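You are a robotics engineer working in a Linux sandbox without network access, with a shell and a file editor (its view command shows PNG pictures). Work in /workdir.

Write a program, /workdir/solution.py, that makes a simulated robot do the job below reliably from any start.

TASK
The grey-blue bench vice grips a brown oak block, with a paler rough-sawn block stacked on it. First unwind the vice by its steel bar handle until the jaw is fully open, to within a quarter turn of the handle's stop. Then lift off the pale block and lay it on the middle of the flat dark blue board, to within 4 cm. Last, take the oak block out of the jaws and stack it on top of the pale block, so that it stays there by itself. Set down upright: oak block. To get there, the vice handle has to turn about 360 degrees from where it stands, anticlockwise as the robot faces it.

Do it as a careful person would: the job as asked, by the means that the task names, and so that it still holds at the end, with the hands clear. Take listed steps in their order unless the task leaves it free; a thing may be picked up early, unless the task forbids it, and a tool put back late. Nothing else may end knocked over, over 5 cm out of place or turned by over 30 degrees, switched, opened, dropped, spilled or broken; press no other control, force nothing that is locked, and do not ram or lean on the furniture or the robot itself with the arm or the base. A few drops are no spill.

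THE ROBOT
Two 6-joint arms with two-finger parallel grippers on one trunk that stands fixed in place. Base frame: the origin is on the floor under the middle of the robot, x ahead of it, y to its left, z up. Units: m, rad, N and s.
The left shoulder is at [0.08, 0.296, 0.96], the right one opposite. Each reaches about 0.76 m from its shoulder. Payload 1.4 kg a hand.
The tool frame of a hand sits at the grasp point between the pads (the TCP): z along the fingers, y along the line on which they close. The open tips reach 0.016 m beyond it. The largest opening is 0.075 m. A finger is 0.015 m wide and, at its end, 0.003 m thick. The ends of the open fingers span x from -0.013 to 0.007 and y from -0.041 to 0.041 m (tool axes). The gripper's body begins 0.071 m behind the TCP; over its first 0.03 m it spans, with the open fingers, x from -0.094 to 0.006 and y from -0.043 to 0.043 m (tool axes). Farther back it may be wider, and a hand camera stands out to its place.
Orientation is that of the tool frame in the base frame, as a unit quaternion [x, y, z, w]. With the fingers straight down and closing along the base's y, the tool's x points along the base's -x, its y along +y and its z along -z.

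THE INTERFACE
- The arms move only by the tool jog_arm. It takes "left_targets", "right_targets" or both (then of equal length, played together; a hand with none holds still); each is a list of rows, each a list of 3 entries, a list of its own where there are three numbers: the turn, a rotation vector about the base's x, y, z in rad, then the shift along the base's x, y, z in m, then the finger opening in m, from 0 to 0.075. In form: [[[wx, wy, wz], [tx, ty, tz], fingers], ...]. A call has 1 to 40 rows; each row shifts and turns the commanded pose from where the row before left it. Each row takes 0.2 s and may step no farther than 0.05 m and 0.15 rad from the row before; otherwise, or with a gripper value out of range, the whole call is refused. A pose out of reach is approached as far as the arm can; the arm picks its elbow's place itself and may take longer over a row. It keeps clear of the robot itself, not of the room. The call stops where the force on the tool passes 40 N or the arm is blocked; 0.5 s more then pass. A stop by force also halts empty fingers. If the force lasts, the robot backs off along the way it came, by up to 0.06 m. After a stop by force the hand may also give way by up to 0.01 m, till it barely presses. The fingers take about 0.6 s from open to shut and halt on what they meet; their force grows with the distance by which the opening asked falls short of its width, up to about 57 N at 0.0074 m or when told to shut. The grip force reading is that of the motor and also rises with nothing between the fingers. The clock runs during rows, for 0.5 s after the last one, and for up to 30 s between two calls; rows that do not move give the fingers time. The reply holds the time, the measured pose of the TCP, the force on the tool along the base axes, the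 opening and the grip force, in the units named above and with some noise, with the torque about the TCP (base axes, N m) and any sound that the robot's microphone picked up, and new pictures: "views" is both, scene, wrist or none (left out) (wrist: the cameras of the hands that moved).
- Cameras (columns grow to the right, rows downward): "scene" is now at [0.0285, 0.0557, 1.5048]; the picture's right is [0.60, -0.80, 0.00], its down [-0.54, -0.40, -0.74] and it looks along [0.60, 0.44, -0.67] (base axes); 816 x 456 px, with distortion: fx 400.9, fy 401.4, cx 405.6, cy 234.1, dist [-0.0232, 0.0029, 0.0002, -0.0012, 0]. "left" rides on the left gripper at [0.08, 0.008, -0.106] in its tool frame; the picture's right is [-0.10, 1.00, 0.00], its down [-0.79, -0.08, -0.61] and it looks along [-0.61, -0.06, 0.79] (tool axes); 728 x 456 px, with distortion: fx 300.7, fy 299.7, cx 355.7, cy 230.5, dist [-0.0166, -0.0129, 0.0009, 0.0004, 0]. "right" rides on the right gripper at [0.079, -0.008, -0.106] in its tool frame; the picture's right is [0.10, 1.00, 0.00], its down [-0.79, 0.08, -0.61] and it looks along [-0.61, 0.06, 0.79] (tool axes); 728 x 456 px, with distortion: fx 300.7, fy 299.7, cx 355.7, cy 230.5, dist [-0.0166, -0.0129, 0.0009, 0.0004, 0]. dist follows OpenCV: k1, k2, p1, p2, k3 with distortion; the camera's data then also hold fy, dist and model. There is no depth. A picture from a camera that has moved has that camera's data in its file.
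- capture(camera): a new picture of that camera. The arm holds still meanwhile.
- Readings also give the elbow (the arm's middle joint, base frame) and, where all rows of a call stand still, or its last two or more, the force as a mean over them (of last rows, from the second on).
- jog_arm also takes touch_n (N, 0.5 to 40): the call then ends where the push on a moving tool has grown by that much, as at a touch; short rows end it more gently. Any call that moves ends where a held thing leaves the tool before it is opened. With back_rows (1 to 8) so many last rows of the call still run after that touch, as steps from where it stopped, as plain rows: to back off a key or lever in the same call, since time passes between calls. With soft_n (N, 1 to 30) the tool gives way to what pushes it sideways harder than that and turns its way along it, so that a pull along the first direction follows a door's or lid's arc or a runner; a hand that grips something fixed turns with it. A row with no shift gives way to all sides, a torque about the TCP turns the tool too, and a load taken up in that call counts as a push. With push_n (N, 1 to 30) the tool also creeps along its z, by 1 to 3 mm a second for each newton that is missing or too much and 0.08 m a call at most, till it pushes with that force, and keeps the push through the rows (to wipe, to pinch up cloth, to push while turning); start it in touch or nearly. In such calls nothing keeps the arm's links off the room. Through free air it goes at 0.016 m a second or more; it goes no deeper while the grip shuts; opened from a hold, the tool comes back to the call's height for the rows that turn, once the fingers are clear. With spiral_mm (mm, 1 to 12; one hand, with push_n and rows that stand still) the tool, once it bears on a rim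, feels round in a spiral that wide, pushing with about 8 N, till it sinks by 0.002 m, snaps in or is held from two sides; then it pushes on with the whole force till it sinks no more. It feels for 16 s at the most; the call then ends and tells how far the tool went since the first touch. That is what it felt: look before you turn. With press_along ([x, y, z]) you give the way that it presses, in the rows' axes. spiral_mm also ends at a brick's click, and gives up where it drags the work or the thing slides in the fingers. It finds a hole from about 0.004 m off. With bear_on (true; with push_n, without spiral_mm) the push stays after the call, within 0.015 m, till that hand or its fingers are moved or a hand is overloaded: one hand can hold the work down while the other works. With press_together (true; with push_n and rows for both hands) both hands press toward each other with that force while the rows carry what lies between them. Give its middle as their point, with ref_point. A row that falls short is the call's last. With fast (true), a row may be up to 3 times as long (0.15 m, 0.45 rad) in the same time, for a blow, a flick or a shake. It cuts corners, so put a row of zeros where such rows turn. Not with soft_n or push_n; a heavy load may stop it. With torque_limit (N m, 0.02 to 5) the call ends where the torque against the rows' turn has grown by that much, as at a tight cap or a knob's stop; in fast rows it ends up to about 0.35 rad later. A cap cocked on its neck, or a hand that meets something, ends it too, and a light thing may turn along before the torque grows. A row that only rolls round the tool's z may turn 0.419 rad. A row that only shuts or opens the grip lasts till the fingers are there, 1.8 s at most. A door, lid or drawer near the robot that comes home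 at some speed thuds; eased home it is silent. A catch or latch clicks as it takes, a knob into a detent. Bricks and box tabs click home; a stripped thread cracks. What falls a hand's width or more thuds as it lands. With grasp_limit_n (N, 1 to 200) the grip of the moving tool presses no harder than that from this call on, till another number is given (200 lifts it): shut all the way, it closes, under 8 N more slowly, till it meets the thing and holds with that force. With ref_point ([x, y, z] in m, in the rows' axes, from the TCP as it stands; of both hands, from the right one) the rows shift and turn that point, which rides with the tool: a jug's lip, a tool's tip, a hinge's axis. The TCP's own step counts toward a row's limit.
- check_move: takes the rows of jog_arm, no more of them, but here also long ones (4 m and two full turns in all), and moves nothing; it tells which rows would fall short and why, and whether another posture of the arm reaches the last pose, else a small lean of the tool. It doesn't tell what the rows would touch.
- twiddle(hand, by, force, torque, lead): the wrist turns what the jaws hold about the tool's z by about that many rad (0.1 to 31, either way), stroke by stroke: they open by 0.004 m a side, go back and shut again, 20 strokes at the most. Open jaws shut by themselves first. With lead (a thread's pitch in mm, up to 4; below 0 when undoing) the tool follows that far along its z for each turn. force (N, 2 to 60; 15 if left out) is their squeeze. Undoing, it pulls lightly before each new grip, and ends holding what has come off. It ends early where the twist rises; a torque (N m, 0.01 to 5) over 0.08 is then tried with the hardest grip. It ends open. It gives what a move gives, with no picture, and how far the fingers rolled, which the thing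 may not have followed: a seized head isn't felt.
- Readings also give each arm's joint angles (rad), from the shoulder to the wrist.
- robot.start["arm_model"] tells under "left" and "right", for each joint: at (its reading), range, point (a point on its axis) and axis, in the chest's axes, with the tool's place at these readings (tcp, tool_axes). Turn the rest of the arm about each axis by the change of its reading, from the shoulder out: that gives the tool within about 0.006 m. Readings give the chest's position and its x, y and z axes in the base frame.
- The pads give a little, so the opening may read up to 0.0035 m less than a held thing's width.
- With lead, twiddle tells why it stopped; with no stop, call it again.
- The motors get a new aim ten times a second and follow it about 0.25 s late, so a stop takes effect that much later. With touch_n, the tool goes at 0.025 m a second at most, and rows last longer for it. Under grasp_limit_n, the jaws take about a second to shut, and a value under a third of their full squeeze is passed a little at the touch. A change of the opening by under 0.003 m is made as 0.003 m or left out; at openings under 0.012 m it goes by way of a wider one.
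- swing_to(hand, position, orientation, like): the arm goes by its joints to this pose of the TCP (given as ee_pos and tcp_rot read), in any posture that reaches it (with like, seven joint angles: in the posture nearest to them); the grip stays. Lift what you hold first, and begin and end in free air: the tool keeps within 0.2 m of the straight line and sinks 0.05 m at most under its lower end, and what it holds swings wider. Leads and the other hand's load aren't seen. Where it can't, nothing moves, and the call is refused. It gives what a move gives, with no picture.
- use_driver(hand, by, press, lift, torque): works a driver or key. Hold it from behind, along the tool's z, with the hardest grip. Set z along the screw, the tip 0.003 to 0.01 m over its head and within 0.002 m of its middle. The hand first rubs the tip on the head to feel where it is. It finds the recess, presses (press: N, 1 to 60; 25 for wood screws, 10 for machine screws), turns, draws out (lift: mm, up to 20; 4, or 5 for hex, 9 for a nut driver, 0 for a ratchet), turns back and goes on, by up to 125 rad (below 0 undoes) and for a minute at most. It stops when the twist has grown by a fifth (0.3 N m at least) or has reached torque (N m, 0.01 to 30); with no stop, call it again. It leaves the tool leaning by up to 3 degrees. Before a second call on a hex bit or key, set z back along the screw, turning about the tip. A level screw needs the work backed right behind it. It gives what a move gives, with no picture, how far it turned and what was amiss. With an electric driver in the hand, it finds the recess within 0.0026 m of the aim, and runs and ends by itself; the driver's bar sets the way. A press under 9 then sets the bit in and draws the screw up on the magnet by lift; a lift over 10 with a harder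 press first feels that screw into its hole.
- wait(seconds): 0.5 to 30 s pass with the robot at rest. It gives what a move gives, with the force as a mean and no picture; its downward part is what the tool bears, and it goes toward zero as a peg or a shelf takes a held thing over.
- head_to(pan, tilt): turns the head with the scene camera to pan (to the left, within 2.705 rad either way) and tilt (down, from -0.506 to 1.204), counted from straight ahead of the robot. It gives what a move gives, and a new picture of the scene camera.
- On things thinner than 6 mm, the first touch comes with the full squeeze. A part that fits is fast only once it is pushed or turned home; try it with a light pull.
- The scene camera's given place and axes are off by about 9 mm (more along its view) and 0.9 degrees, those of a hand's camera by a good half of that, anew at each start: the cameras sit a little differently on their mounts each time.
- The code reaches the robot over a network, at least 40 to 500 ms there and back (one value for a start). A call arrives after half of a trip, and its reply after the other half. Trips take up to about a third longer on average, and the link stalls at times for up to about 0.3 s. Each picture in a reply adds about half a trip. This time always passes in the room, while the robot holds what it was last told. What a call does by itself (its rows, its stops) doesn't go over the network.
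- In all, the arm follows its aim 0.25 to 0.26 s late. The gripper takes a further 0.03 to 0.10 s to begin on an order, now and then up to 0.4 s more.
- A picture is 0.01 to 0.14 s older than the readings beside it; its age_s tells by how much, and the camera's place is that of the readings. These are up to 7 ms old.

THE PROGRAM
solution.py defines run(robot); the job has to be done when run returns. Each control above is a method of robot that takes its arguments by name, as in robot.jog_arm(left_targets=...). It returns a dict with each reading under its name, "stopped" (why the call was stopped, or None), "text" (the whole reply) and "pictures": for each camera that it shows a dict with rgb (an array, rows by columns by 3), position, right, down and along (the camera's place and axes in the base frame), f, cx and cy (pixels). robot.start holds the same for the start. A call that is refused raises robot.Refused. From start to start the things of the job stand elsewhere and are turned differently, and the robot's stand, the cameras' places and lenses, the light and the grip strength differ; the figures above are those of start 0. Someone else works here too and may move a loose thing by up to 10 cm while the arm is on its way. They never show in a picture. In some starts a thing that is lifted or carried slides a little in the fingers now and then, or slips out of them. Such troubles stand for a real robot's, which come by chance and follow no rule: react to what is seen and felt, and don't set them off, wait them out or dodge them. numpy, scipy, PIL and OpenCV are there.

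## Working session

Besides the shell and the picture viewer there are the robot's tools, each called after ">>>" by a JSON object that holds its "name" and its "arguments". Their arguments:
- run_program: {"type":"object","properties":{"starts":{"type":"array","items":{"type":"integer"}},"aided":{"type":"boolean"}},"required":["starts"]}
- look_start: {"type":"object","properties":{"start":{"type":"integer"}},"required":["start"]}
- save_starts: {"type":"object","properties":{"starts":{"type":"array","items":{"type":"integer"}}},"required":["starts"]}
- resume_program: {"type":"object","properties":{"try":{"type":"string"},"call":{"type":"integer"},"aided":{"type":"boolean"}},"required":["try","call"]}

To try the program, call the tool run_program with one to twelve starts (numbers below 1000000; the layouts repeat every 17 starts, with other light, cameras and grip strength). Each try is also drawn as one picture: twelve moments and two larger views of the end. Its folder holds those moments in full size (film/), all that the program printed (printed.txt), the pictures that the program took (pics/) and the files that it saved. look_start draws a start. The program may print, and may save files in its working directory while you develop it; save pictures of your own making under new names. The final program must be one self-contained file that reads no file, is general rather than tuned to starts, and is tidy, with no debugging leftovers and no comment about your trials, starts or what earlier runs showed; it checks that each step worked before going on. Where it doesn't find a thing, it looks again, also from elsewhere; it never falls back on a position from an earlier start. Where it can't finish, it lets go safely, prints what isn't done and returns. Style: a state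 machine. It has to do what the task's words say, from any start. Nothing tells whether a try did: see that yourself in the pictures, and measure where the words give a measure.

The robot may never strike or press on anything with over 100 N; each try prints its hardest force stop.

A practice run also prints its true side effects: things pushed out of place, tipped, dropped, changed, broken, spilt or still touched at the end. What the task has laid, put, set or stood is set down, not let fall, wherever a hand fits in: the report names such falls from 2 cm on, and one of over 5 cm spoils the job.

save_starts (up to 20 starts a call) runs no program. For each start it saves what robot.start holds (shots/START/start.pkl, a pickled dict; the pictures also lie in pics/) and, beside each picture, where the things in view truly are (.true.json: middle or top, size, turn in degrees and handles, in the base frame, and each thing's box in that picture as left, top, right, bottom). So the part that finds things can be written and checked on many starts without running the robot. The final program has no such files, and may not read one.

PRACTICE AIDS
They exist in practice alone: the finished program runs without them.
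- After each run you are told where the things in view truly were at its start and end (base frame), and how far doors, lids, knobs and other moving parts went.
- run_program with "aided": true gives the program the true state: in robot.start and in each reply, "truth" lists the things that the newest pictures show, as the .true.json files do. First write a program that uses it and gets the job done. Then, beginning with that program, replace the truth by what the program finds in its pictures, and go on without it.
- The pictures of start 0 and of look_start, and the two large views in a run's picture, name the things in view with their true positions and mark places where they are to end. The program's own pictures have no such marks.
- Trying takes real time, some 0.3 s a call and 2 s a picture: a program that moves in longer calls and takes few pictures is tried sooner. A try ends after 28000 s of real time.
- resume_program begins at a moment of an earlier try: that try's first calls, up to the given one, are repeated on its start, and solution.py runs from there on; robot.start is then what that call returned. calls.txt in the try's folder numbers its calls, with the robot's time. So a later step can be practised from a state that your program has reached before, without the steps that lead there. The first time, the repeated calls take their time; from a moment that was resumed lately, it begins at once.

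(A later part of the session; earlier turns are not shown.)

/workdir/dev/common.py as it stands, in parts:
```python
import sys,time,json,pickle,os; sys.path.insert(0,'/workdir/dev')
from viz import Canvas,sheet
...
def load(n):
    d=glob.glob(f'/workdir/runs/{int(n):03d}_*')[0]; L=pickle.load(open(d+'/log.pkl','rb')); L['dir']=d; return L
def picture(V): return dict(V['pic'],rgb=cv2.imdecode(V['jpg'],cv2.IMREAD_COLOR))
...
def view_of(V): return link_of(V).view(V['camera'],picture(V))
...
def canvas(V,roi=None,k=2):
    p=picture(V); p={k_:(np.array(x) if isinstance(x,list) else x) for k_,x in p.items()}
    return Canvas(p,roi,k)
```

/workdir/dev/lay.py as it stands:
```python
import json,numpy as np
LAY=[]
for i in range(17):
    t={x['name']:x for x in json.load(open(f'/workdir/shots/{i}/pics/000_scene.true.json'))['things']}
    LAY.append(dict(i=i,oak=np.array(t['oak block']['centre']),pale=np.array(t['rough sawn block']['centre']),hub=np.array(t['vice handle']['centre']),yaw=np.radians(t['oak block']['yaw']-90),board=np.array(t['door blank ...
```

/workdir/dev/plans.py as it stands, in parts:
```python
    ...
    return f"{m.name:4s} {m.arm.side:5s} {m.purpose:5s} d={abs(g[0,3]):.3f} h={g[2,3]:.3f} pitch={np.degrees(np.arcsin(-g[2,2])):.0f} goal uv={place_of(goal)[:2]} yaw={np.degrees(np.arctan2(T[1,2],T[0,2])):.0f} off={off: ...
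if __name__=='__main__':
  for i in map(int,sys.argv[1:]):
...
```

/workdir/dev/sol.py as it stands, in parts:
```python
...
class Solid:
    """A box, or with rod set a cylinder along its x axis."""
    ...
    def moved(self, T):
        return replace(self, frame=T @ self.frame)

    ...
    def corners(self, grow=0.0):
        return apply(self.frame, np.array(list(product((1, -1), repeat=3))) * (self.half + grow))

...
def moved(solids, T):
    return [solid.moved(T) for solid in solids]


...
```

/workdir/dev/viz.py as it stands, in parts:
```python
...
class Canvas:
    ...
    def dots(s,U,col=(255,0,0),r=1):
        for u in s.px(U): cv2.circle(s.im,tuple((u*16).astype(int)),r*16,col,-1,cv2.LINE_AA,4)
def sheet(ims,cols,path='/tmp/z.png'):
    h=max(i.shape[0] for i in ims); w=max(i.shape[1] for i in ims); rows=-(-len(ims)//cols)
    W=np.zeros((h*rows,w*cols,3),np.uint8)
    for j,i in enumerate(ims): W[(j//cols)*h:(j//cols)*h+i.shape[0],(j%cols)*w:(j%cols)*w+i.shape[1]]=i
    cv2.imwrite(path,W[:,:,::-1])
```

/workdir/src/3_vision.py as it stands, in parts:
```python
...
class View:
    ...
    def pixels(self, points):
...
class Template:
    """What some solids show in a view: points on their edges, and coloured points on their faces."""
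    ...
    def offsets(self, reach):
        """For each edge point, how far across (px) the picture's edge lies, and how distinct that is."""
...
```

```bash
cd /workdir; cat > dev/show.py <<'E'
import sys,glob,re
n=int(sys.argv[1]); a=int(sys.argv[2]) if len(sys.argv)>2 else 0; b=int(sys.argv[3]) if len(sys.argv)>3 else 10**6
f=glob.glob(f'/workdir/runs/{n:03d}_*/printed.txt')[0]; k=0; prev=''; pend=[]
def flush():
    global pend
    if pend:
        best=sorted(pend,key=lambda l:-float(l.split('merit=')[1])); print(best[0]+(f'  (+{len(pend)-1} next {[l.split("merit=")[1] for l in best[1:3]]})' if len(pend)>1 else ''))
    pend=[]
for l in open(f):
    l=l.rstrip(); m=re.match(r'  #(\d+)',l)
    if m: k=int(m[1])
    if not a<=k<=b: continue
    l=re.sub(r'(?<=\d)\.(?=[ \]])','',l); l=re.sub(r'\s+',' ',l).replace('[ ','[').replace(' ]',']').replace('jog_arm ','').replace('-0 ','0 ').replace('-0]','0]')
    l=re.sub(r'(\d\.\d{3})\d',r'\1',l)
    if l.startswith(' fit') and (' search ' in l or 'find_vice' in l):
        if pend and pend[0].split()[1:4]!=l.split()[1:4] and 'find_vice' not in l: flush()
        pend.append(l); continue
    flush()
    if l.startswith(' truth'):
        if l==prev: continue
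        prev=l
    if '!!' in l: l=l[:170]
    if '-v' not in sys.argv and re.match(r' #\d+ ',l): l=re.sub(r' g=\S+| M=\[.*?\]','',l) if 'unwind ' not in l else l
    print(l)
flush()
E
python dev/show.py 6
```

```text
== SURVEY
 truth pale[0.559, 0.177, 1.052]y135t0 oak[0.56, 0.178, 0.995]y135t0 board[0.625, 0.434, 0.909]y172t0 h360.2
 fit v0 find_vice moved=[8 3 -2] [0.1 0 0.1] found=0.78 col=0.75 n=315 merit=0.56  (+13 next ['0.22', '0.20'])
 #1 survey/park/travel l n=24 t=11.2 p=[0.203 0.581 1.268] e=[0 -1 -1] [0 0 0] w=0.075 F=[0.0, -1.5, -6.0] m=77
 #2 survey/park/travel r n=17 t=15.4 p=[0.351 -0.421 1.263] e=[0 1 -6] [0 1 0] w=0.075 F=[0.7, 1.4, -0.6] m=77
 #3 head_to survey/face_bench/look
 fit v1 refit_vice moved=[3 1 -2] [-0.4 0.7 -0.5] found=0.65 col=0.77 n=682 merit=0.49
 fit v1 search board [0.628 0.440 0.905] y171.8 t0.2 -true=[3 7 -4] moved=[4 3 0] [0.2 -0.1 1.8] found=0.98 col=0.71 n=154 merit=0.63  (+5 next ['0.63', '0.62'])
 -> UNWIND cpu=8.2 turned=0 slant=0 lbias=[0 0 4][0 0 0] rbias=[0 0 4][0 0 0]
== UNWIND
 #4 unwind/travel r n=25 t=26.9 p=[0.411 0.036 0.951] e=[-1 -2 1] [-1 0 0] w=0.075 F=[-3.3, -3.2, 4.6] m=19
 #5 capture unwind/take_bearings
 fit v2 take_bearings moved=[5 -3 2] [-1.1 -0.9 0] found=0.69 col=0.82 n=774 merit=0.56
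 #6 unwind/move r n=2 t=29.1 p=[0.426 0.052 0.955] e=[0 -1 5] [0 0 0] w=0.075 F=[-3.1, -2.4, -0.1] m=30
 #7 unwind/settle/hold r n=2 t=30.3 p=[0.425 0.052 0.948] e=[-1 0 -2] [0 0 0] w=0.075 F=[-3.7, -2.1, 1.4] m=30
 #8 unwind/move r n=3 t=31.7 p=[0.448 0.073 0.952] e=[0 0 1] [0 0 0] w=0.075 F=[-3.0, -3.1, 2.5] m=41
 #9 unwind/hold r n=1 t=33.1 p=[0.448 0.073 0.947] e=[0 0 -3] [0 0 0] w=0.025 F=[-3.1, -2.5, 1.7] m=41
 #10 unwind r n=35 t=40.9 p=[0.445 0.070 0.950] e=[-6 7 -2] [0 1 1] w=0.025 g=56.9 F=[-5.0, -2.3, 4.1] M=[-0.01, 0.25, 0.22] m=30
 #11 unwind/let_go r n=2 t=42.1 p=[0.444 0.071 0.950] e=[-1 1 1] [0 0 0] w=0.025 F=[-2.2, -1.5, 1.7] m=31
 #12 unwind/let_go/hold r n=1 t=43.5 p=[0.444 0.071 0.950] e=[-1 1 1] [0 0 0] w=0.075 F=[-0.8, -1.1, 0.5] m=31
 #13 unwind/let_go/move r n=6 t=45.5 p=[0.412 0.035 0.944] e=[1 1 -6] [-1 1 0] w=0.075 F=[2.8, 1.2, -3.0] m=12
 -> UNWIND cpu=2.3 turned=194 slant=194 lbias=[5 -3 6][0 0 0] rbias=[5 -3 6][-1.1 -0.9 0]
== UNWIND
 #14 unwind/travel r n=32 t=54.4 p=[0.407 0.035 0.948] e=[-2 0 -1] [-1 0 0] w=0.075 F=[-2.4, -0.6, 2.7] m=27
 #15 capture unwind/take_bearings
 truth pale[0.559, 0.177, 1.052]y135t0 oak[0.56, 0.178, 0.995]y135t0 board[0.625, 0.434, 0.909]y172t0 h166.2
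 fit v3 take_bearings moved=[0 -2 1] [0.4 -0.2 -0.2] found=0.69 col=0.85 n=802 merit=0.58
 #16 unwind/move r n=2 t=56.5 p=[0.420 0.048 0.952] e=[-3 0 3] [0 -1 0] w=0.075 F=[-4.2, -2.4, 2.2] m=31
 #17 unwind/settle/hold r n=2 t=57.8 p=[0.423 0.049 0.949] e=[0 1 0] [0 0 0] w=0.075 F=[-2.2, -1.5, 0.6] m=31
 #18 unwind/move r n=4 t=59.4 p=[0.446 0.068 0.951] e=[1 -2 2] [0 0 0] w=0.075 F=[-2.7, -3.1, 2.7] m=42
 #19 unwind/hold r n=1 t=60.8 p=[0.446 0.068 0.947] e=[2 -2 -2] [0 0 0] w=0.025 F=[-2.6, -1.9, 0.4] m=42
 #20 unwind r n=32 t=68.0 p=[0.441 0.069 0.949] e=[-8 9 -3] [2 2 2] w=0.025 g=56.9 F=[-5.6, -2.1, 4.8] M=[0.14, 0.4, 0.07] m=27
 #21 unwind/let_go r n=2 t=69.2 p=[0.439 0.071 0.949] e=[-2 2 0] [0 0 0] w=0.025 F=[0.6, -2.3, -0.2] m=29
 #22 unwind/let_go/hold r n=1 t=70.7 p=[0.439 0.070 0.949] e=[-2 2 0] [0 0 0] w=0.075 F=[-0.7, -0.9, -0.1] m=29
 #23 unwind/let_go/move r n=5 t=72.5 p=[0.408 0.035 0.945] e=[2 2 -4] [-1 1 0] w=0.075 F=[2.4, 1.8, -2.8] m=9
 -> UNWIND cpu=2.3 turned=372 slant=372 lbias=[6 -4 7][0 0 0] rbias=[6 -4 7][-0.7 -1.1 -0.2]
== UNWIND
 #24 unwind/travel r n=32 t=81.4 p=[0.404 0.032 0.947] e=[-2 1 -2] [0 0 0] w=0.075 F=[-3.1, -1.3, 2.9] m=22
 #25 capture unwind/take_bearings
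 truth pale[0.559, 0.177, 1.052]y135t0 oak[0.56, 0.178, 0.995]y135t0 board[0.625, 0.434, 0.909]y172t0 h0.0
 fit v4 take_bearings moved=[2 0 0] [-0.3 0.1 0.1] found=0.58 col=0.77 n=793 merit=0.44
 #26 unwind/move r n=3 t=83.8 p=[0.418 0.046 0.953] e=[-2 0 3] [0 0 0] w=0.075 F=[-2.6, -2.7, 1.5] m=26
 #27 unwind/settle/hold r n=2 t=84.9 p=[0.42 0.046 0.951] e=[-1 0 1] [0 0 0] w=0.075 F=[-1.4, -1.5, 1.7] m=26
 #28 unwind/move r n=3 t=86.4 p=[0.441 0.065 0.952] e=[-1 -2 2] [0 -1 0] w=0.075 F=[-2.6, -1.9, 1.1] m=37
 #29 unwind/hold r n=1 t=87.8 p=[0.442 0.066 0.946] e=[0 -1 -4] [0 0 0] w=0.025 F=[-0.1, -1.4, 0.1] m=37
 #30 unwind r n=35 t=90.2 p=[0.443 0.065 0.947] e=[-2 8 -4] [128 126 0] w=0.025 g=56.0 F=[-0.2, 0.1, 0.0] M=[0.07, 0.21, 0.23] m=27
 !! stopped in row 5 (right hand): the torque grew by the amount asked; the commanded pose is now the measured one ['stopped in row 5 (right hand): the torque grew by the
 #31 unwind/let_go r n=2 t=91.4 p=[0.443 0.065 0.947] e=[0 0 0] [0 0 0] w=0.025 F=[0.5, 0.4, 0.5] m=43
 #32 unwind/let_go/hold r n=1 t=92.8 p=[0.443 0.064 0.947] e=[0 0 -1] [-1 -1 0] w=0.074 F=[0.5, -0.5, 0.1] m=43
 #33 unwind/let_go/move r n=5 t=94.6 p=[0.408 0.032 0.942] e=[0 3 -5] [0 1 0] w=0.074 F=[3.4, 4.1, -4.0] m=25
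 -> ASSESS cpu=2.2 turned=376 slant=376 lbias=[7 -4 7][0 0 0] rbias=[7 -4 7][-1 -1 0]
== ASSESS
 #34 assess/park/travel r n=22 t=101.8 p=[0.344 -0.417 1.263] e=[0 1 -1] [0 0 0] w=0.074 F=[-0.1, 1.3, -5.6] m=77
 #35 capture assess
 truth pale[0.559, 0.177, 1.052]y135t0 oak[0.56, 0.178, 0.995]y135t0 board[0.625, 0.434, 0.909]y172t0 h0.9
 fit v5 search board [0.628 0.440 0.905] y171.7 t0.3 -true=[4 7 -4] moved=[0 0 0] [0.2 -0.2 0] found=0.99 col=0.71 n=154 merit=0.64
 fit v5 search oak [0.561 0.179 0.991] y135.0 t0.4 -true=[2 2 -3] moved=[-1 0 1] [0.4 -0.1 0.4] found=0.93 col=0.86 n=73 merit=0.66
 fit v5 search pale [0.563 0.178 1.047] y45.5 t0.8 -true=[5 2 -4] moved=[1 -1 0] [0.3 -0.7 0.9] found=0.93 col=0.78 n=113 merit=0.64
 -> PICK cpu=10.1 turned=376 slant=376 lbias=[7 -4 7][0 0 0] rbias=[7 -4 7][-1 -1 0]
 MOVE pale right aside d=0.045 h=0.004 pitch=20 goal=[0.372 0.371 0.918] y75
== PICK
 #36 pick/travel r n=23 t=116.0 p=[0.468 0.082 1.090] e=[-1 -1 6] [0 0 0] w=0.074 F=[0.6, 0.3, 1.5] m=97
 #37 capture pick/take_bearings
 fit v6 take_bearings moved=[-3 9 2] [0.2 -0.1 1.5] found=0.55 col=0.68 n=428 merit=0.36
 fit v6 take_bearings pale [0.565 0.187 1.059] y46.5 t1.2 -true=[6 11 7] moved=[-1 3 2] [-0.1 0.2 -0.5] found=0.93 col=0.48 n=75 merit=0.37
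 fit v6 take_bearings pale [0.564 0.188 1.059] y47.3 t1.2 -true=[5 12 7] moved=[-2 4 2] [-0.1 0.2 0.3] found=0.92 col=0.48 n=76 merit=0.37
 #38 pick/move r n=1 t=117.8 p=[0.466 0.086 1.087] e=[-1 0 1] [0 0 0] w=0.074 F=[-5.3, -6.1, -3.4] m=92
 #39 pick/grip/move r n=10 t=120.6 p=[0.529 0.148 1.058] e=[-2 -1 5] [0 -1 0] w=0.074 F=[-6.2, -6.8, -3.4] m=34
 #40 grip/settle/hold r n=2 t=121.8 p=[0.531 0.15 1.055] e=[0 0 2] [0 0 0] w=0.074 F=[-1.1, -0.7, -0.3] m=34
 #41 pick/grip/hold r n=1 t=123.7 p=[0.531 0.149 1.054] e=[1 0 1] [0 0 0] w=0.044 F=[-0.9, -2.5, -0.2] m=34
 #42 pick/hold r n=4 t=125.3 p=[0.531 0.150 1.056] e=[1 1 3] [0 0 0] w=0.044 F=[-4.5, -4.1, -4.7] m=34
 #43 pick/move r n=6 t=127.3 p=[0.531 0.150 1.09] e=[1 1 7] [0 -1 0] w=0.044 F=[-6.4, -6.4, -5.9] m=19
 #44 pick/settle/hold r n=2 t=128.5 p=[0.532 0.150 1.084] e=[2 1 1] [0 0 0] w=0.044 F=[-5.4, -5.6, -4.2] m=19
 -> CARRY cpu=0.5 turned=376 slant=376 lbias=[4 5 9][0 0 0] rbias=[4 5 9][-0.8 -1 1.4]
== CARRY
 #45 carry r n=34 t=136.3 p=[0.364 0.328 0.952] e=[3 0 1] [0 0 0] w=0.044 F=[-7.7, -14.4, -3.6] m=23
 #46 carry/settle/hold r n=2 t=137.5 p=[0.363 0.329 0.954] e=[2 1 3] [0 0 0] w=0.044 F=[2.0, 2.1, 0.7] m=23
 #47 carry/settle/hold r n=2 t=138.7 p=[0.360 0.327 0.943] e=[0 -1 -9] [-1 0 0] w=0.044 F=[1.0, 1.3, -0.3] m=23
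 #48 carry/settle/hold r n=2 t=139.9 p=[0.360 0.327 0.943] e=[-1 -1 -9] [0 0 0] w=0.044 F=[-0.6, -2.5, -3.2] m=23
 #49 carry/settle/hold r n=2 t=141.1 p=[0.359 0.329 0.949] e=[-1 1 -3] [0 0 0] w=0.044 F=[-1.5, -3.0, -3.0] m=23
 #50 capture carry
 truth pale[0.371, 0.366, 0.941]y164t2 oak[0.56, 0.178, 0.995]y135t0 board[0.625, 0.434, 0.909]y172t0 h0.9
 fit v7 see_held pale [0.369 0.366 0.942] y74.3 t0.9 -true=[-1 0 1] moved=[-2 -6 -4] [-0.6 -0.3 -0.3] found=0.83 col=0.61 n=48 merit=0.38
 -> PLACE cpu=0.4 turned=376 slant=376 lbias=[4 5 9][0 0 0] rbias=[4 5 9][-0.8 -1 1.4]
== PLACE
 #51 place/move r n=1 t=142.9 p=[0.362 0.335 0.975] e=[0 1 20] [1 -1 0] w=0.044 F=[-5.3, -10.7, -2.8] m=17
 #52 place/settle/hold r n=2 t=144.1 p=[0.361 0.336 0.955] e=[-1 2 0] [0 0 0] w=0.044 F=[-0.9, -3.0, -0.7] m=17
 #53 place/move r n=7 t=146.3 p=[0.363 0.337 0.936] e=[0 3 11] [1 0 0] w=0.044 F=[4.1, 6.9, 1.2] m=24
 #54 place/set_down/hold r n=5 t=148.1 p=[0.362 0.338 0.933] e=[0 4 8] [1 -1 0] w=0.044 F=[-1.6, -2.1, 1.1] m=24
 #55 place/set_down/move r n=3 t=149.6 p=[0.363 0.338 0.932] e=[1 4 15] [2 -1 0] w=0.044 F=[-0.5, -1.6, 3.3] m=26
 #56 capture place
 truth pale[0.373, 0.376, 0.925]y165t2 oak[0.56, 0.178, 0.995]y135t0 board[0.625, 0.434, 0.909]y172t0 h0.9
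 fit v8 see_held pale [0.375 0.381 0.918] y75.6 t0.1 -true=[3 6 -6] moved=[2 5 0] [0 0 0.8] found=0.76 col=0.61 n=49 merit=0.35
 #57 place/let_go r n=2 t=151.3 p=[0.362 0.339 0.933] e=[-1 1 2] [0 0 0] w=0.044 F=[1.8, 3.1, -2.2] m=24
 #58 place/let_go/hold r n=1 t=152.5 p=[0.363 0.339 0.933] e=[0 0 1] [0 0 0] w=0.074 F=[-0.1, 0.0, -0.6] m=24
 #59 place/let_go/move r n=10 t=155.3 p=[0.340 0.253 0.954] e=[0 2 -6] [-1 0 0] w=0.074 F=[2.9, 7.1, -0.4] m=101
 -> ASSESS cpu=0.2 turned=376 slant=376 lbias=[4 5 9][0 0 0] rbias=[4 5 9][-0.8 -1 1.4]
== ASSESS
 #60 assess/park/travel r n=28 t=163.3 p=[0.348 -0.426 1.263] e=[2 2 1] [0 1 0] w=0.074 F=[2.5, 1.5, 3.8] m=77
 #61 capture assess
 truth pale[0.373, 0.377, 0.922]y165t0 oak[0.56, 0.178, 0.995]y135t0 board[0.625, 0.434, 0.909]y172t0 h0.9
 fit v9 search board [0.628 0.440 0.905] y171.8 t0.3 -true=[4 7 -4] moved=[0 0 0] [0.3 -0.1 0.1] found=0.99 col=0.71 n=154 merit=0.64
 fit v9 search oak [0.561 0.179 0.992] y134.9 t0.5 -true=[1 2 -2] moved=[-1 0 1] [0.5 -0.3 -0.1] found=0.94 col=0.87 n=93 merit=0.71
 fit v9 search pale [0.374 0.381 0.918] y75.4 t0.6 -true=[1 4 -4] moved=[-1 -1 0] [0.5 -0.2 -0.2] found=0.80 col=0.65 n=110 merit=0.46  (+6 next ['0.46', '0.32'])
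 -> PICK cpu=8.3 turned=376 slant=376 lbias=[4 5 9][0 0 0] rbias=[4 5 9][-0.8 -1 1.4]
 MOVE pale left lay d=0.000 h=0.004 pitch=45 goal=[0.628 0.440 0.937] y0
== PICK
 #62 pick/travel l n=17 t=174.7 p=[0.361 0.318 0.988] e=[3 -1 3] [-1 -1 0] w=0.075 F=[0.6, -0.3, 2.0] m=41
 #63 capture pick/take_bearings
 truth pale[0.408, 0.441, 0.922]y164t0 oak[0.56, 0.178, 0.995]y135t0 board[0.625, 0.434, 0.909]y172t0 h0.9
 fit v10 take_bearings moved=[24 15 7] [-3.4 1.7 -2.2] found=0.36 col=0.68 n=434 merit=0.24
 fit v10 take_bearings pale [0.403 0.396 0.930] y73.2 t3.7 -true=[-5 -44 9] moved=[0 1 0] [0.1 -0.1 0] found=0.45 col=0.72 n=167 merit=0.30
 fit v10 take_bearings pale [0.405 0.412 0.931] y75.1 t3.9 -true=[-3 -29 9] moved=[2 16 0] [-0.1 0 1.9] found=0.49 col=0.74 n=209 merit=0.34
pick: the pale block is not where it was
 -> RECOVER cpu=0.5 turned=376 slant=376 lbias=[4 5 9][0 0 0] rbias=[4 5 9][-0.8 -1 1.4]
== RECOVER
 #64 recover/free_hand/let_go l n=2 t=176.8 p=[0.361 0.318 0.989] e=[0 0 0] [0 0 0] w=0.075 F=[-0.2, 1.0, -0.1] m=41
 #65 free_hand/let_go/hold l n=1 t=177.7 p=[0.361 0.318 0.989] e=[0 0 0] [0 0 0] w=0.075 F=[-1.1, 1.4, -0.6] m=41
 #66 free_hand/let_go/move l n=5 t=179.5 p=[0.350 0.284 1.023] e=[-1 0 -1] [0 0 0] w=0.075 F=[-2.9, 3.4, -3.2] m=2
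 -> ASSESS cpu=0.0 turned=376 slant=376 lbias=[4 5 9][0 0 0] rbias=[4 5 9][-0.8 -1 1.4]
== ASSESS
 #67 assess/park/travel l n=17 t=183.9 p=[0.200 0.577 1.259] e=[1 0 -3] [0 0 0] w=0.075 F=[2.3, 0.0, 5.0] m=77
 #68 capture assess
 fit v11 search board [0.628 0.441 0.904] y171.7 t0.3 -true=[4 7 -4] moved=[0 0 0] [0.2 -0.2 0] found=0.95 col=0.70 n=154 merit=0.61
 fit v11 search oak [0.560 0.179 0.993] y135.0 t0.6 -true=[0 2 -2] moved=[-1 0 1] [0.5 -0.2 0.1] found=0.94 col=0.87 n=93 merit=0.71
 fit v11 search pale [0.409 0.446 0.918] y74.6 t0.5 -true=[2 5 -3] moved=[-2 8 1] [0.3 -0.3 4.6] found=0.78 col=0.62 n=102 merit=0.42  (+6 next ['0.29', '0.22'])
 -> PICK cpu=6.6 turned=376 slant=376 lbias=[4 5 9][0 0 0] rbias=[4 5 9][-0.8 -1 1.4]
 MOVE pale left lay d=0.000 h=0.004 pitch=45 goal=[0.628 0.441 0.936] y0
== PICK
 #69 pick/travel l n=16 t=196.5 p=[0.392 0.385 0.990] e=[-1 1 4] [0 -1 0] w=0.075 F=[1.4, 0.3, 3.1] m=77
 #70 capture pick/take_bearings
 fit v12 take_bearings moved=[1 -1 -1] [-1.7 1.2 -0.7] found=0.52 col=0.61 n=424 merit=0.30
 fit v12 take_bearings pale [0.414 0.447 0.924] y73.9 t1.8 -true=[6 7 3] moved=[0 0 0] [0.3 -0.1 0] found=0.48 col=0.68 n=190 merit=0.30
 fit v12 take_bearings pale [0.417 0.458 0.923] y72.5 t1.9 -true=[10 18 2] moved=[4 12 -1] [0.2 0 -1.4] found=0.42 col=0.64 n=192 merit=0.25
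 #71 pick/move l n=1 t=198.5 p=[0.391 0.385 0.985] e=[-2 0 -1] [0 0 0] w=0.075 F=[-0.5, -0.1, -1.4] m=74
 #72 pick/grip/move l n=9 t=201.1 p=[0.409 0.445 0.927] e=[-1 -1 5] [1 -1 0] w=0.075 F=[0.7, -0.7, 1.1] m=133
 #73 grip/settle/hold l n=2 t=202.4 p=[0.409 0.446 0.921] e=[-1 0 -2] [0 0 0] w=0.075 F=[-2.0, -1.5, 0.0] m=133
 #74 pick/grip/hold l n=1 t=204.1 p=[0.407 0.446 0.920] e=[-2 0 -2] [0 1 0] w=0.044 F=[-1.2, -1.2, -0.6] m=133
 #75 pick/hold l n=4 t=205.7 p=[0.408 0.446 0.920] e=[-1 0 -2] [0 1 0] w=0.044 F=[-3.0, -1.2, -1.5] m=133
 #76 pick/move l n=6 t=207.7 p=[0.409 0.447 0.942] e=[0 1 -11] [0 1 0] w=0.044 F=[-3.7, -1.3, -5.9] m=116
 #77 pick/settle/hold l n=2 t=208.9 p=[0.410 0.447 0.954] e=[1 1 2] [0 0 0] w=0.044 F=[6.7, -1.2, -0.5] m=116
 -> CARRY cpu=2.1 turned=376 slant=376 lbias=[5 3 8][-1.7 1.2 -0.7] rbias=[4 5 9][-0.8 -1 1.4]
== CARRY
 #78 carry l n=26 t=215.1 p=[0.630 0.439 0.983] e=[2 -1 12] [0 -2 0] w=0.044 F=[9.9, 1.5, 2.1] m=19
 #79 carry/settle/hold l n=2 t=216.3 p=[0.629 0.44 0.973] e=[0 -1 3] [0 0 0] w=0.044 F=[7.7, 1.7, 1.3] m=19
 #80 carry/settle/hold l n=2 t=217.5 p=[0.628 0.441 0.971] e=[-1 0 1] [0 0 0] w=0.044 F=[-3.5, -1.4, -2.7] m=19
 #81 capture carry
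 truth pale[0.625, 0.442, 0.97]y90t7 oak[0.56, 0.178, 0.995]y135t0 board[0.625, 0.434, 0.909]y172t0 h0.9
 fit v13 see_held pale [0.624 0.446 0.966] y2.6 t1.4 -true=[-1 4 -3] moved=[-4 5 -1] [-0.2 -1.3 2.7] found=0.68 col=0.57 n=54 merit=0.30
 fit v13 search board [0.629 0.441 0.904] y171.9 t0.4 -true=[4 7 -4] moved=[0 0 0] [0.3 -0.2 0.2] found=0.97 col=0.59 n=101 merit=0.50
 -> PLACE cpu=0.5 turned=376 slant=376 lbias=[5 3 8][-1.7 1.2 -0.7] rbias=[4 5 9][-0.8 -1 1.4]
== PLACE
 #82 place/move l n=2 t=219.4 p=[0.633 0.439 0.971] e=[0 4 -1] [0 0 0] w=0.044 F=[-10.6, -3.3, -4.5] m=10
 #83 place/settle/hold l n=2 t=220.6 p=[0.634 0.437 0.971] e=[1 2 0] [0 0 0] w=0.044 F=[1.1, 0.7, -0.5] m=10
 #84 place/move l n=7 t=222.8 p=[0.632 0.436 0.950] e=[-1 1 9] [0 0 0] w=0.044 F=[10.0, 3.4, 6.0] m=22
 #85 place/set_down/hold l n=5 t=224.6 p=[0.632 0.437 0.947] e=[-1 1 6] [0 0 0] w=0.044 F=[0.4, 0.4, 3.8] m=22
 #86 place/set_down/move l n=3 t=226.0 p=[0.633 0.436 0.942] e=[0 1 8] [0 -1 0] w=0.044 F=[-0.3, -0.6, 4.6] m=26
 #87 place/set_down/move l n=3 t=227.5 p=[0.633 0.437 0.941] e=[0 1 16] [1 -1 0] w=0.044 F=[-4.7, -1.3, 3.8] m=29
 #88 capture place
 truth pale[0.629, 0.44, 0.943]y88t3 oak[0.56, 0.178, 0.995]y135t0 board[0.625, 0.434, 0.909]y172t0 h0.9
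 fit v14 see_held pale [0.632 0.447 0.937] y-2.1 t0.2 -true=[4 7 -6] moved=[3 5 1] [0.1 0.1 -2.2] found=0.87 col=0.59 n=54 merit=0.40
 #89 place/let_go l n=2 t=229.3 p=[0.633 0.438 0.943] e=[0 1 2] [0 0 0] w=0.044 F=[0.0, -0.6, 0.2] m=27
 #90 place/let_go/hold l n=1 t=230.5 p=[0.633 0.437 0.942] e=[0 1 1] [0 0 0] w=0.074 F=[4.0, 0.7, 0.7] m=27
 #91 place/let_go/move l n=9 t=233.1 p=[0.574 0.438 1.000] e=[4 -1 -5] [0 0 0] w=0.074 F=[7.0, 2.2, 2.2] m=48
 -> ASSESS cpu=0.2 turned=376 slant=376 lbias=[5 3 8][-1.7 1.2 -0.7] rbias=[4 5 9][-0.8 -1 1.4]
== ASSESS
 #92 assess/park/travel l n=19 t=239.2 p=[0.199 0.577 1.262] e=[1 -1 -2] [0 0 -1] w=0.074 F=[2.1, 0.6, 4.3] m=77
 #93 capture assess
 truth pale[0.629, 0.441, 0.941]y88t0 oak[0.56, 0.178, 0.995]y135t0 board[0.625, 0.434, 0.909]y172t0 h0.9
 fit v15 search board [0.629 0.441 0.904] y171.7 t0.6 -true=[4 7 -4] moved=[0 0 0] [0.5 -0.3 0] found=0.99 col=0.55 n=152 merit=0.50
 fit v15 search oak [0.56 0.179 0.994] y135.0 t0.6 -true=[0 1 -1] moved=[0 0 0] [0.5 -0.2 0] found=0.95 col=0.87 n=93 merit=0.71
 fit v15 search pale [0.633 0.447 0.937] y-2.2 t0.7 -true=[4 6 -4] moved=[0 0 0] [0.5 -0.1 -0.1] found=0.98 col=0.72 n=90 merit=0.60
 -> PICK cpu=2.3 turned=376 slant=376 lbias=[5 3 8][-1.7 1.2 -0.7] rbias=[4 5 9][-0.8 -1 1.4]
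 MOVE oak left stack d=0.053 h=0.004 pitch=45 goal=[0.633 0.447 0.994] y-2
== PICK
 #94 pick/travel l n=20 t=245.2 p=[0.460 0.277 1.058] e=[1 0 3] [0 -1 1] w=0.074 F=[-0.9, -0.3, -0.1] m=75
 #95 capture pick/take_bearings
 fit v16 take_bearings moved=[-12 0 -10] [2 -3.6 -0.7] found=0.57 col=0.52 n=863 merit=0.29
 fit v16 take_bearings oak [0.551 0.184 0.996] y134.6 t2.6 -true=[-8 6 1] moved=[-2 3 0] [0.2 -0.1 1] found=0.96 col=0.67 n=136 merit=0.58
 fit v16 take_bearings oak [0.548 0.182 0.996] y132.0 t2.5 -true=[-12 5 2] moved=[-5 2 1] [0.3 0 -1.6] found=0.92 col=0.64 n=132 merit=0.53
 #96 pick/move l n=1 t=247.2 p=[0.461 0.276 1.054] e=[1 -1 -4] [-1 1 0] w=0.074 F=[5.8, 3.2, 3.9] m=94
 #97 pick/settle/hold l n=2 t=248.3 p=[0.460 0.276 1.058] e=[0 0 0] [0 0 0] w=0.074 F=[3.3, 2.2, 2.7] m=94
 #98 pick/grip/move l n=9 t=251.0 p=[0.502 0.236 1.006] e=[-2 2 8] [0 -1 0] w=0.074 F=[0.5, 1.0, 2.2] m=127
 #99 grip/settle/hold l n=2 t=252.2 p=[0.502 0.236 0.994] e=[-2 1 -3] [0 0 0] w=0.074 F=[-5.7, 0.3, 0.3] m=127
 #100 grip/settle/hold l n=2 t=253.3 p=[0.502 0.234 0.996] e=[-1 -1 -2] [0 0 0] w=0.074 F=[-4.0, 0.3, -1.2] m=127
 #101 pick/grip/hold l n=1 t=255.0 p=[0.503 0.234 0.996] e=[-1 0 -2] [0 0 0] w=0.044 F=[-4.0, -0.3, -0.2] m=127
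 #102 pick/move l n=4 t=256.7 p=[0.495 0.244 0.995] e=[9 -6 0] [-1 -1 0] w=0.044 F=[5.6, 0.0, 1.5] m=136
 #103 pick/settle/hold l n=2 t=257.8 p=[0.488 0.248 0.995] e=[2 -1 0] [0 -1 0] w=0.044 F=[2.4, -1.0, -0.2] m=136
 #104 pick/let_go l n=2 t=259.1 p=[0.488 0.248 0.995] e=[0 -1 0] [0 0 0] w=0.044 F=[-2.7, -0.5, 0.1] m=139
 #105 pick/let_go/hold l n=1 t=260.2 p=[0.488 0.247 0.995] e=[0 -1 0] [0 0 0] w=0.074 F=[1.2, 0.4, 0.3] m=139
 #106 pick/grip/move l n=3 t=261.6 p=[0.5 0.234 0.993] e=[-2 1 -1] [0 0 0] w=0.074 F=[-6.9, 0.0, -2.3] m=129
 #107 pick/grip/hold l n=1 t=263.5 p=[0.5 0.234 0.994] e=[-2 0 -1] [0 0 0] w=0.044 F=[-2.7, -0.3, -0.5] m=129
 #108 pick/hold l n=4 t=265.2 p=[0.500 0.234 0.995] e=[-2 0 0] [0 0 0] w=0.044 F=[-3.8, 0.4, -4.5] m=129
 #109 pick/move l n=5 t=267.0 p=[0.499 0.235 1.020] e=[-2 1 -5] [0 0 0] w=0.044 F=[-3.5, -0.3, -6.4] m=109
 #110 pick/settle/hold l n=2 t=268.2 p=[0.501 0.235 1.024] e=[-1 1 0] [0 0 0] w=0.044 F=[-5.7, -0.1, -6.2] m=109
 -> CARRY cpu=0.6 turned=376 slant=376 lbias=[-7 3 -1][0.4 -2.4 -1.4] rbias=[4 5 9][-0.8 -1 1.4]
== CARRY
 #111 carry l n=25 t=274.1 p=[0.579 0.445 1.033] e=[-1 -4 4] [0 0 0] w=0.044 F=[2.6, 1.1, -0.4] m=56
 #112 carry/settle/hold l n=2 t=275.4 p=[0.579 0.448 1.030] e=[-1 -1 2] [0 0 0] w=0.044 F=[-2.2, -1.7, -2.5] m=56
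 #113 capture carry
 truth pale[0.629, 0.441, 0.941]y88t0 oak[0.645, 0.446, 1.03]y177t2 board[0.625, 0.434, 0.909]y172t0 h0.9
 fit v17 see_held oak [0.643 0.448 1.031] y-2.4 t0.4 -true=[-2 2 2] moved=[11 1 5] [-0.3 0.6 -0.2] found=0.98 col=0.96 n=54 merit=0.74
 fit v17 search pale [0.633 0.448 0.937] y-1.9 t0.4 -true=[4 7 -3] moved=[0 1 0] [-0.4 -0.1 0.3] found=0.93 col=0.59 n=75 merit=0.46
 -> PLACE cpu=0.4 turned=376 slant=376 lbias=[-7 3 -1][0.4 -2.4 -1.4] rbias=[4 5 9][-0.8 -1 1.4]
== PLACE
 #114 place/move l n=2 t=277.3 p=[0.569 0.447 1.011] e=[1 0 -12] [-1 2 0] w=0.044 F=[12.1, 3.8, -0.4] m=71
 #115 place/settle/hold l n=2 t=278.5 p=[0.571 0.447 1.022] e=[3 0 -1] [0 0 0] w=0.044 F=[5.4, 2.6, -2.1] m=71
 #116 place/move l n=6 t=280.5 p=[0.572 0.449 1.001] e=[3 1 8] [1 -1 0] w=0.044 F=[2.3, 0.7, -1.0] m=88
 #117 place/set_down/hold l n=5 t=282.4 p=[0.571 0.448 1] e=[3 1 6] [1 -1 0] w=0.044 F=[-1.2, -1.5, -0.4] m=88
 #118 place/set_down/move l n=3 t=283.8 p=[0.571 0.449 0.999] e=[2 2 14] [1 -2 0] w=0.044 F=[5.9, 2.4, 6.9] m=92
 #119 capture place
 truth pale[0.629, 0.441, 0.941]y88t0 oak[0.638, 0.446, 1.002]y177t2 board[0.625, 0.434, 0.909]y172t0 h0.9
 fit v18 see_held oak [0.637 0.449 0.995] y-2.1 t0.1 -true=[0 3 -7] moved=[2 0 0] [0 -0.1 0.2] found=0.59 col=0.97 n=56 merit=0.45
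 #120 place/let_go l n=2 t=285.6 p=[0.571 0.449 0.999] e=[0 0 0] [0 0 0] w=0.044 F=[2.5, 0.8, 2.4] m=90
 #121 place/let_go/hold l n=1 t=286.8 p=[0.571 0.449 0.999] e=[0 0 0] [0 0 0] w=0.074 F=[1.3, 0.5, 2.3] m=90
 #122 place/let_go/move l n=9 t=289.4 p=[0.512 0.451 1.054] e=[4 1 -3] [0 0 0] w=0.074 F=[3.6, 1.5, 1.9] m=99
 -> ASSESS cpu=0.2 turned=376 slant=376 lbias=[-7 3 -1][0.4 -2.4 -1.4] rbias=[4 5 9][-0.8 -1 1.4]
== ASSESS
 #123 assess/park/travel l n=17 t=295.4 p=[0.212 0.578 1.268] e=[1 0 -4] [-1 0 0] w=0.074 F=[-0.3, 0.8, 2.2] m=77
 #124 capture assess
 truth pale[0.629, 0.441, 0.941]y88t0 oak[0.637, 0.447, 0.999]y178t0 board[0.625, 0.434, 0.909]y172t0 h0.9
 fit v19 search board [0.629 0.441 0.904] y171.8 t0.5 -true=[4 7 -4] moved=[0 0 0] [0.4 -0.3 0] found=0.97 col=0.59 n=133 merit=0.51
 fit v19 search oak [0.640 0.452 0.996] y-2.2 t0.6 -true=[4 5 -3] moved=[3 3 1] [0.6 -0.1 -0.2] found=0.91 col=0.99 n=95 merit=0.78
 fit v19 search pale [0.633 0.447 0.937] y-2.0 t0.6 -true=[4 7 -4] moved=[0 0 0] [0.6 0 0.2] found=0.95 col=0.58 n=68 merit=0.45
The vice is open, the pale block lies on the board and the oak block stands on it.
 -> END cpu=2.1 turned=376 slant=376 lbias=[-7 3 -1][0.4 -2.4 -1.4] rbias=[4 5 9][-0.8 -1 1.4]
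 STATES SUR UNW UNW UNW ASS PIC CAR PLA ASS PIC REC ASS PIC CAR PLA ASS PIC CAR PLA ASS | troubles: ['the pale block is not where it was'] | undone: []
```

```bash
cd /workdir && cat > dev/fits.py <<'E'
"""fits.py run view[:k] ... : draw the k-th fit (default last) of each view, edge points green = found"""
import sys; sys.path.insert(0,'/workdir/dev')
from common import *
def draw(V,F,k=1.25,zoom=True):
    view=view_of(V); S=moved([Solid(**s) for s in F['solids']],F['result']['motion']); O=[Solid(**s) for s in F['others']]
    T=Template(view,S,O); roi=None
    if V['camera']=='scene' and zoom:
        P=view.pixels(np.concatenate([s.corners() for s in S])); c=P.mean(0); roi=(int(c[0]-120),int(c[1]-75),int(c[0]+120),int(c[1]+75)); k*=3.03
    c=canvas(V,roi,k)
    if len(T.points):
        off,w=T.offsets(2.0); ok=w*(np.abs(off)<1.2)>.5; U=view.pixels(T.points)
        c.dots(U[ok],(0,255,0)); c.dots(U[~ok],(255,0,0))
    cv2.putText(c.im,f"v{F['view']} {F['who']} f={F['result']['found']:.2f} c={F['result']['colour']:.2f}",(4,16),0,.55,(255,255,0),1)
    return c.im
if __name__=='__main__':
    ims=[]
    for a in sys.argv[1:]:
        if a[0]=='r': L=load(a[1:]); continue
        v,k=(a.split(':')+['-1'])[:2]; V=L['views'][int(v)]
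        ims.append(canvas(V,None,1.25*728/picture(V)['rgb'].shape[1]).im if k=='n' else draw(V,[f for f in L['fits'] if f['view']==int(v)][int(k)]))
    sheet(ims,2)
E
python dev/fits.py r6 10:1 12:1 12:0 6:0 16:0 2:0
```

```text
(no output)
```

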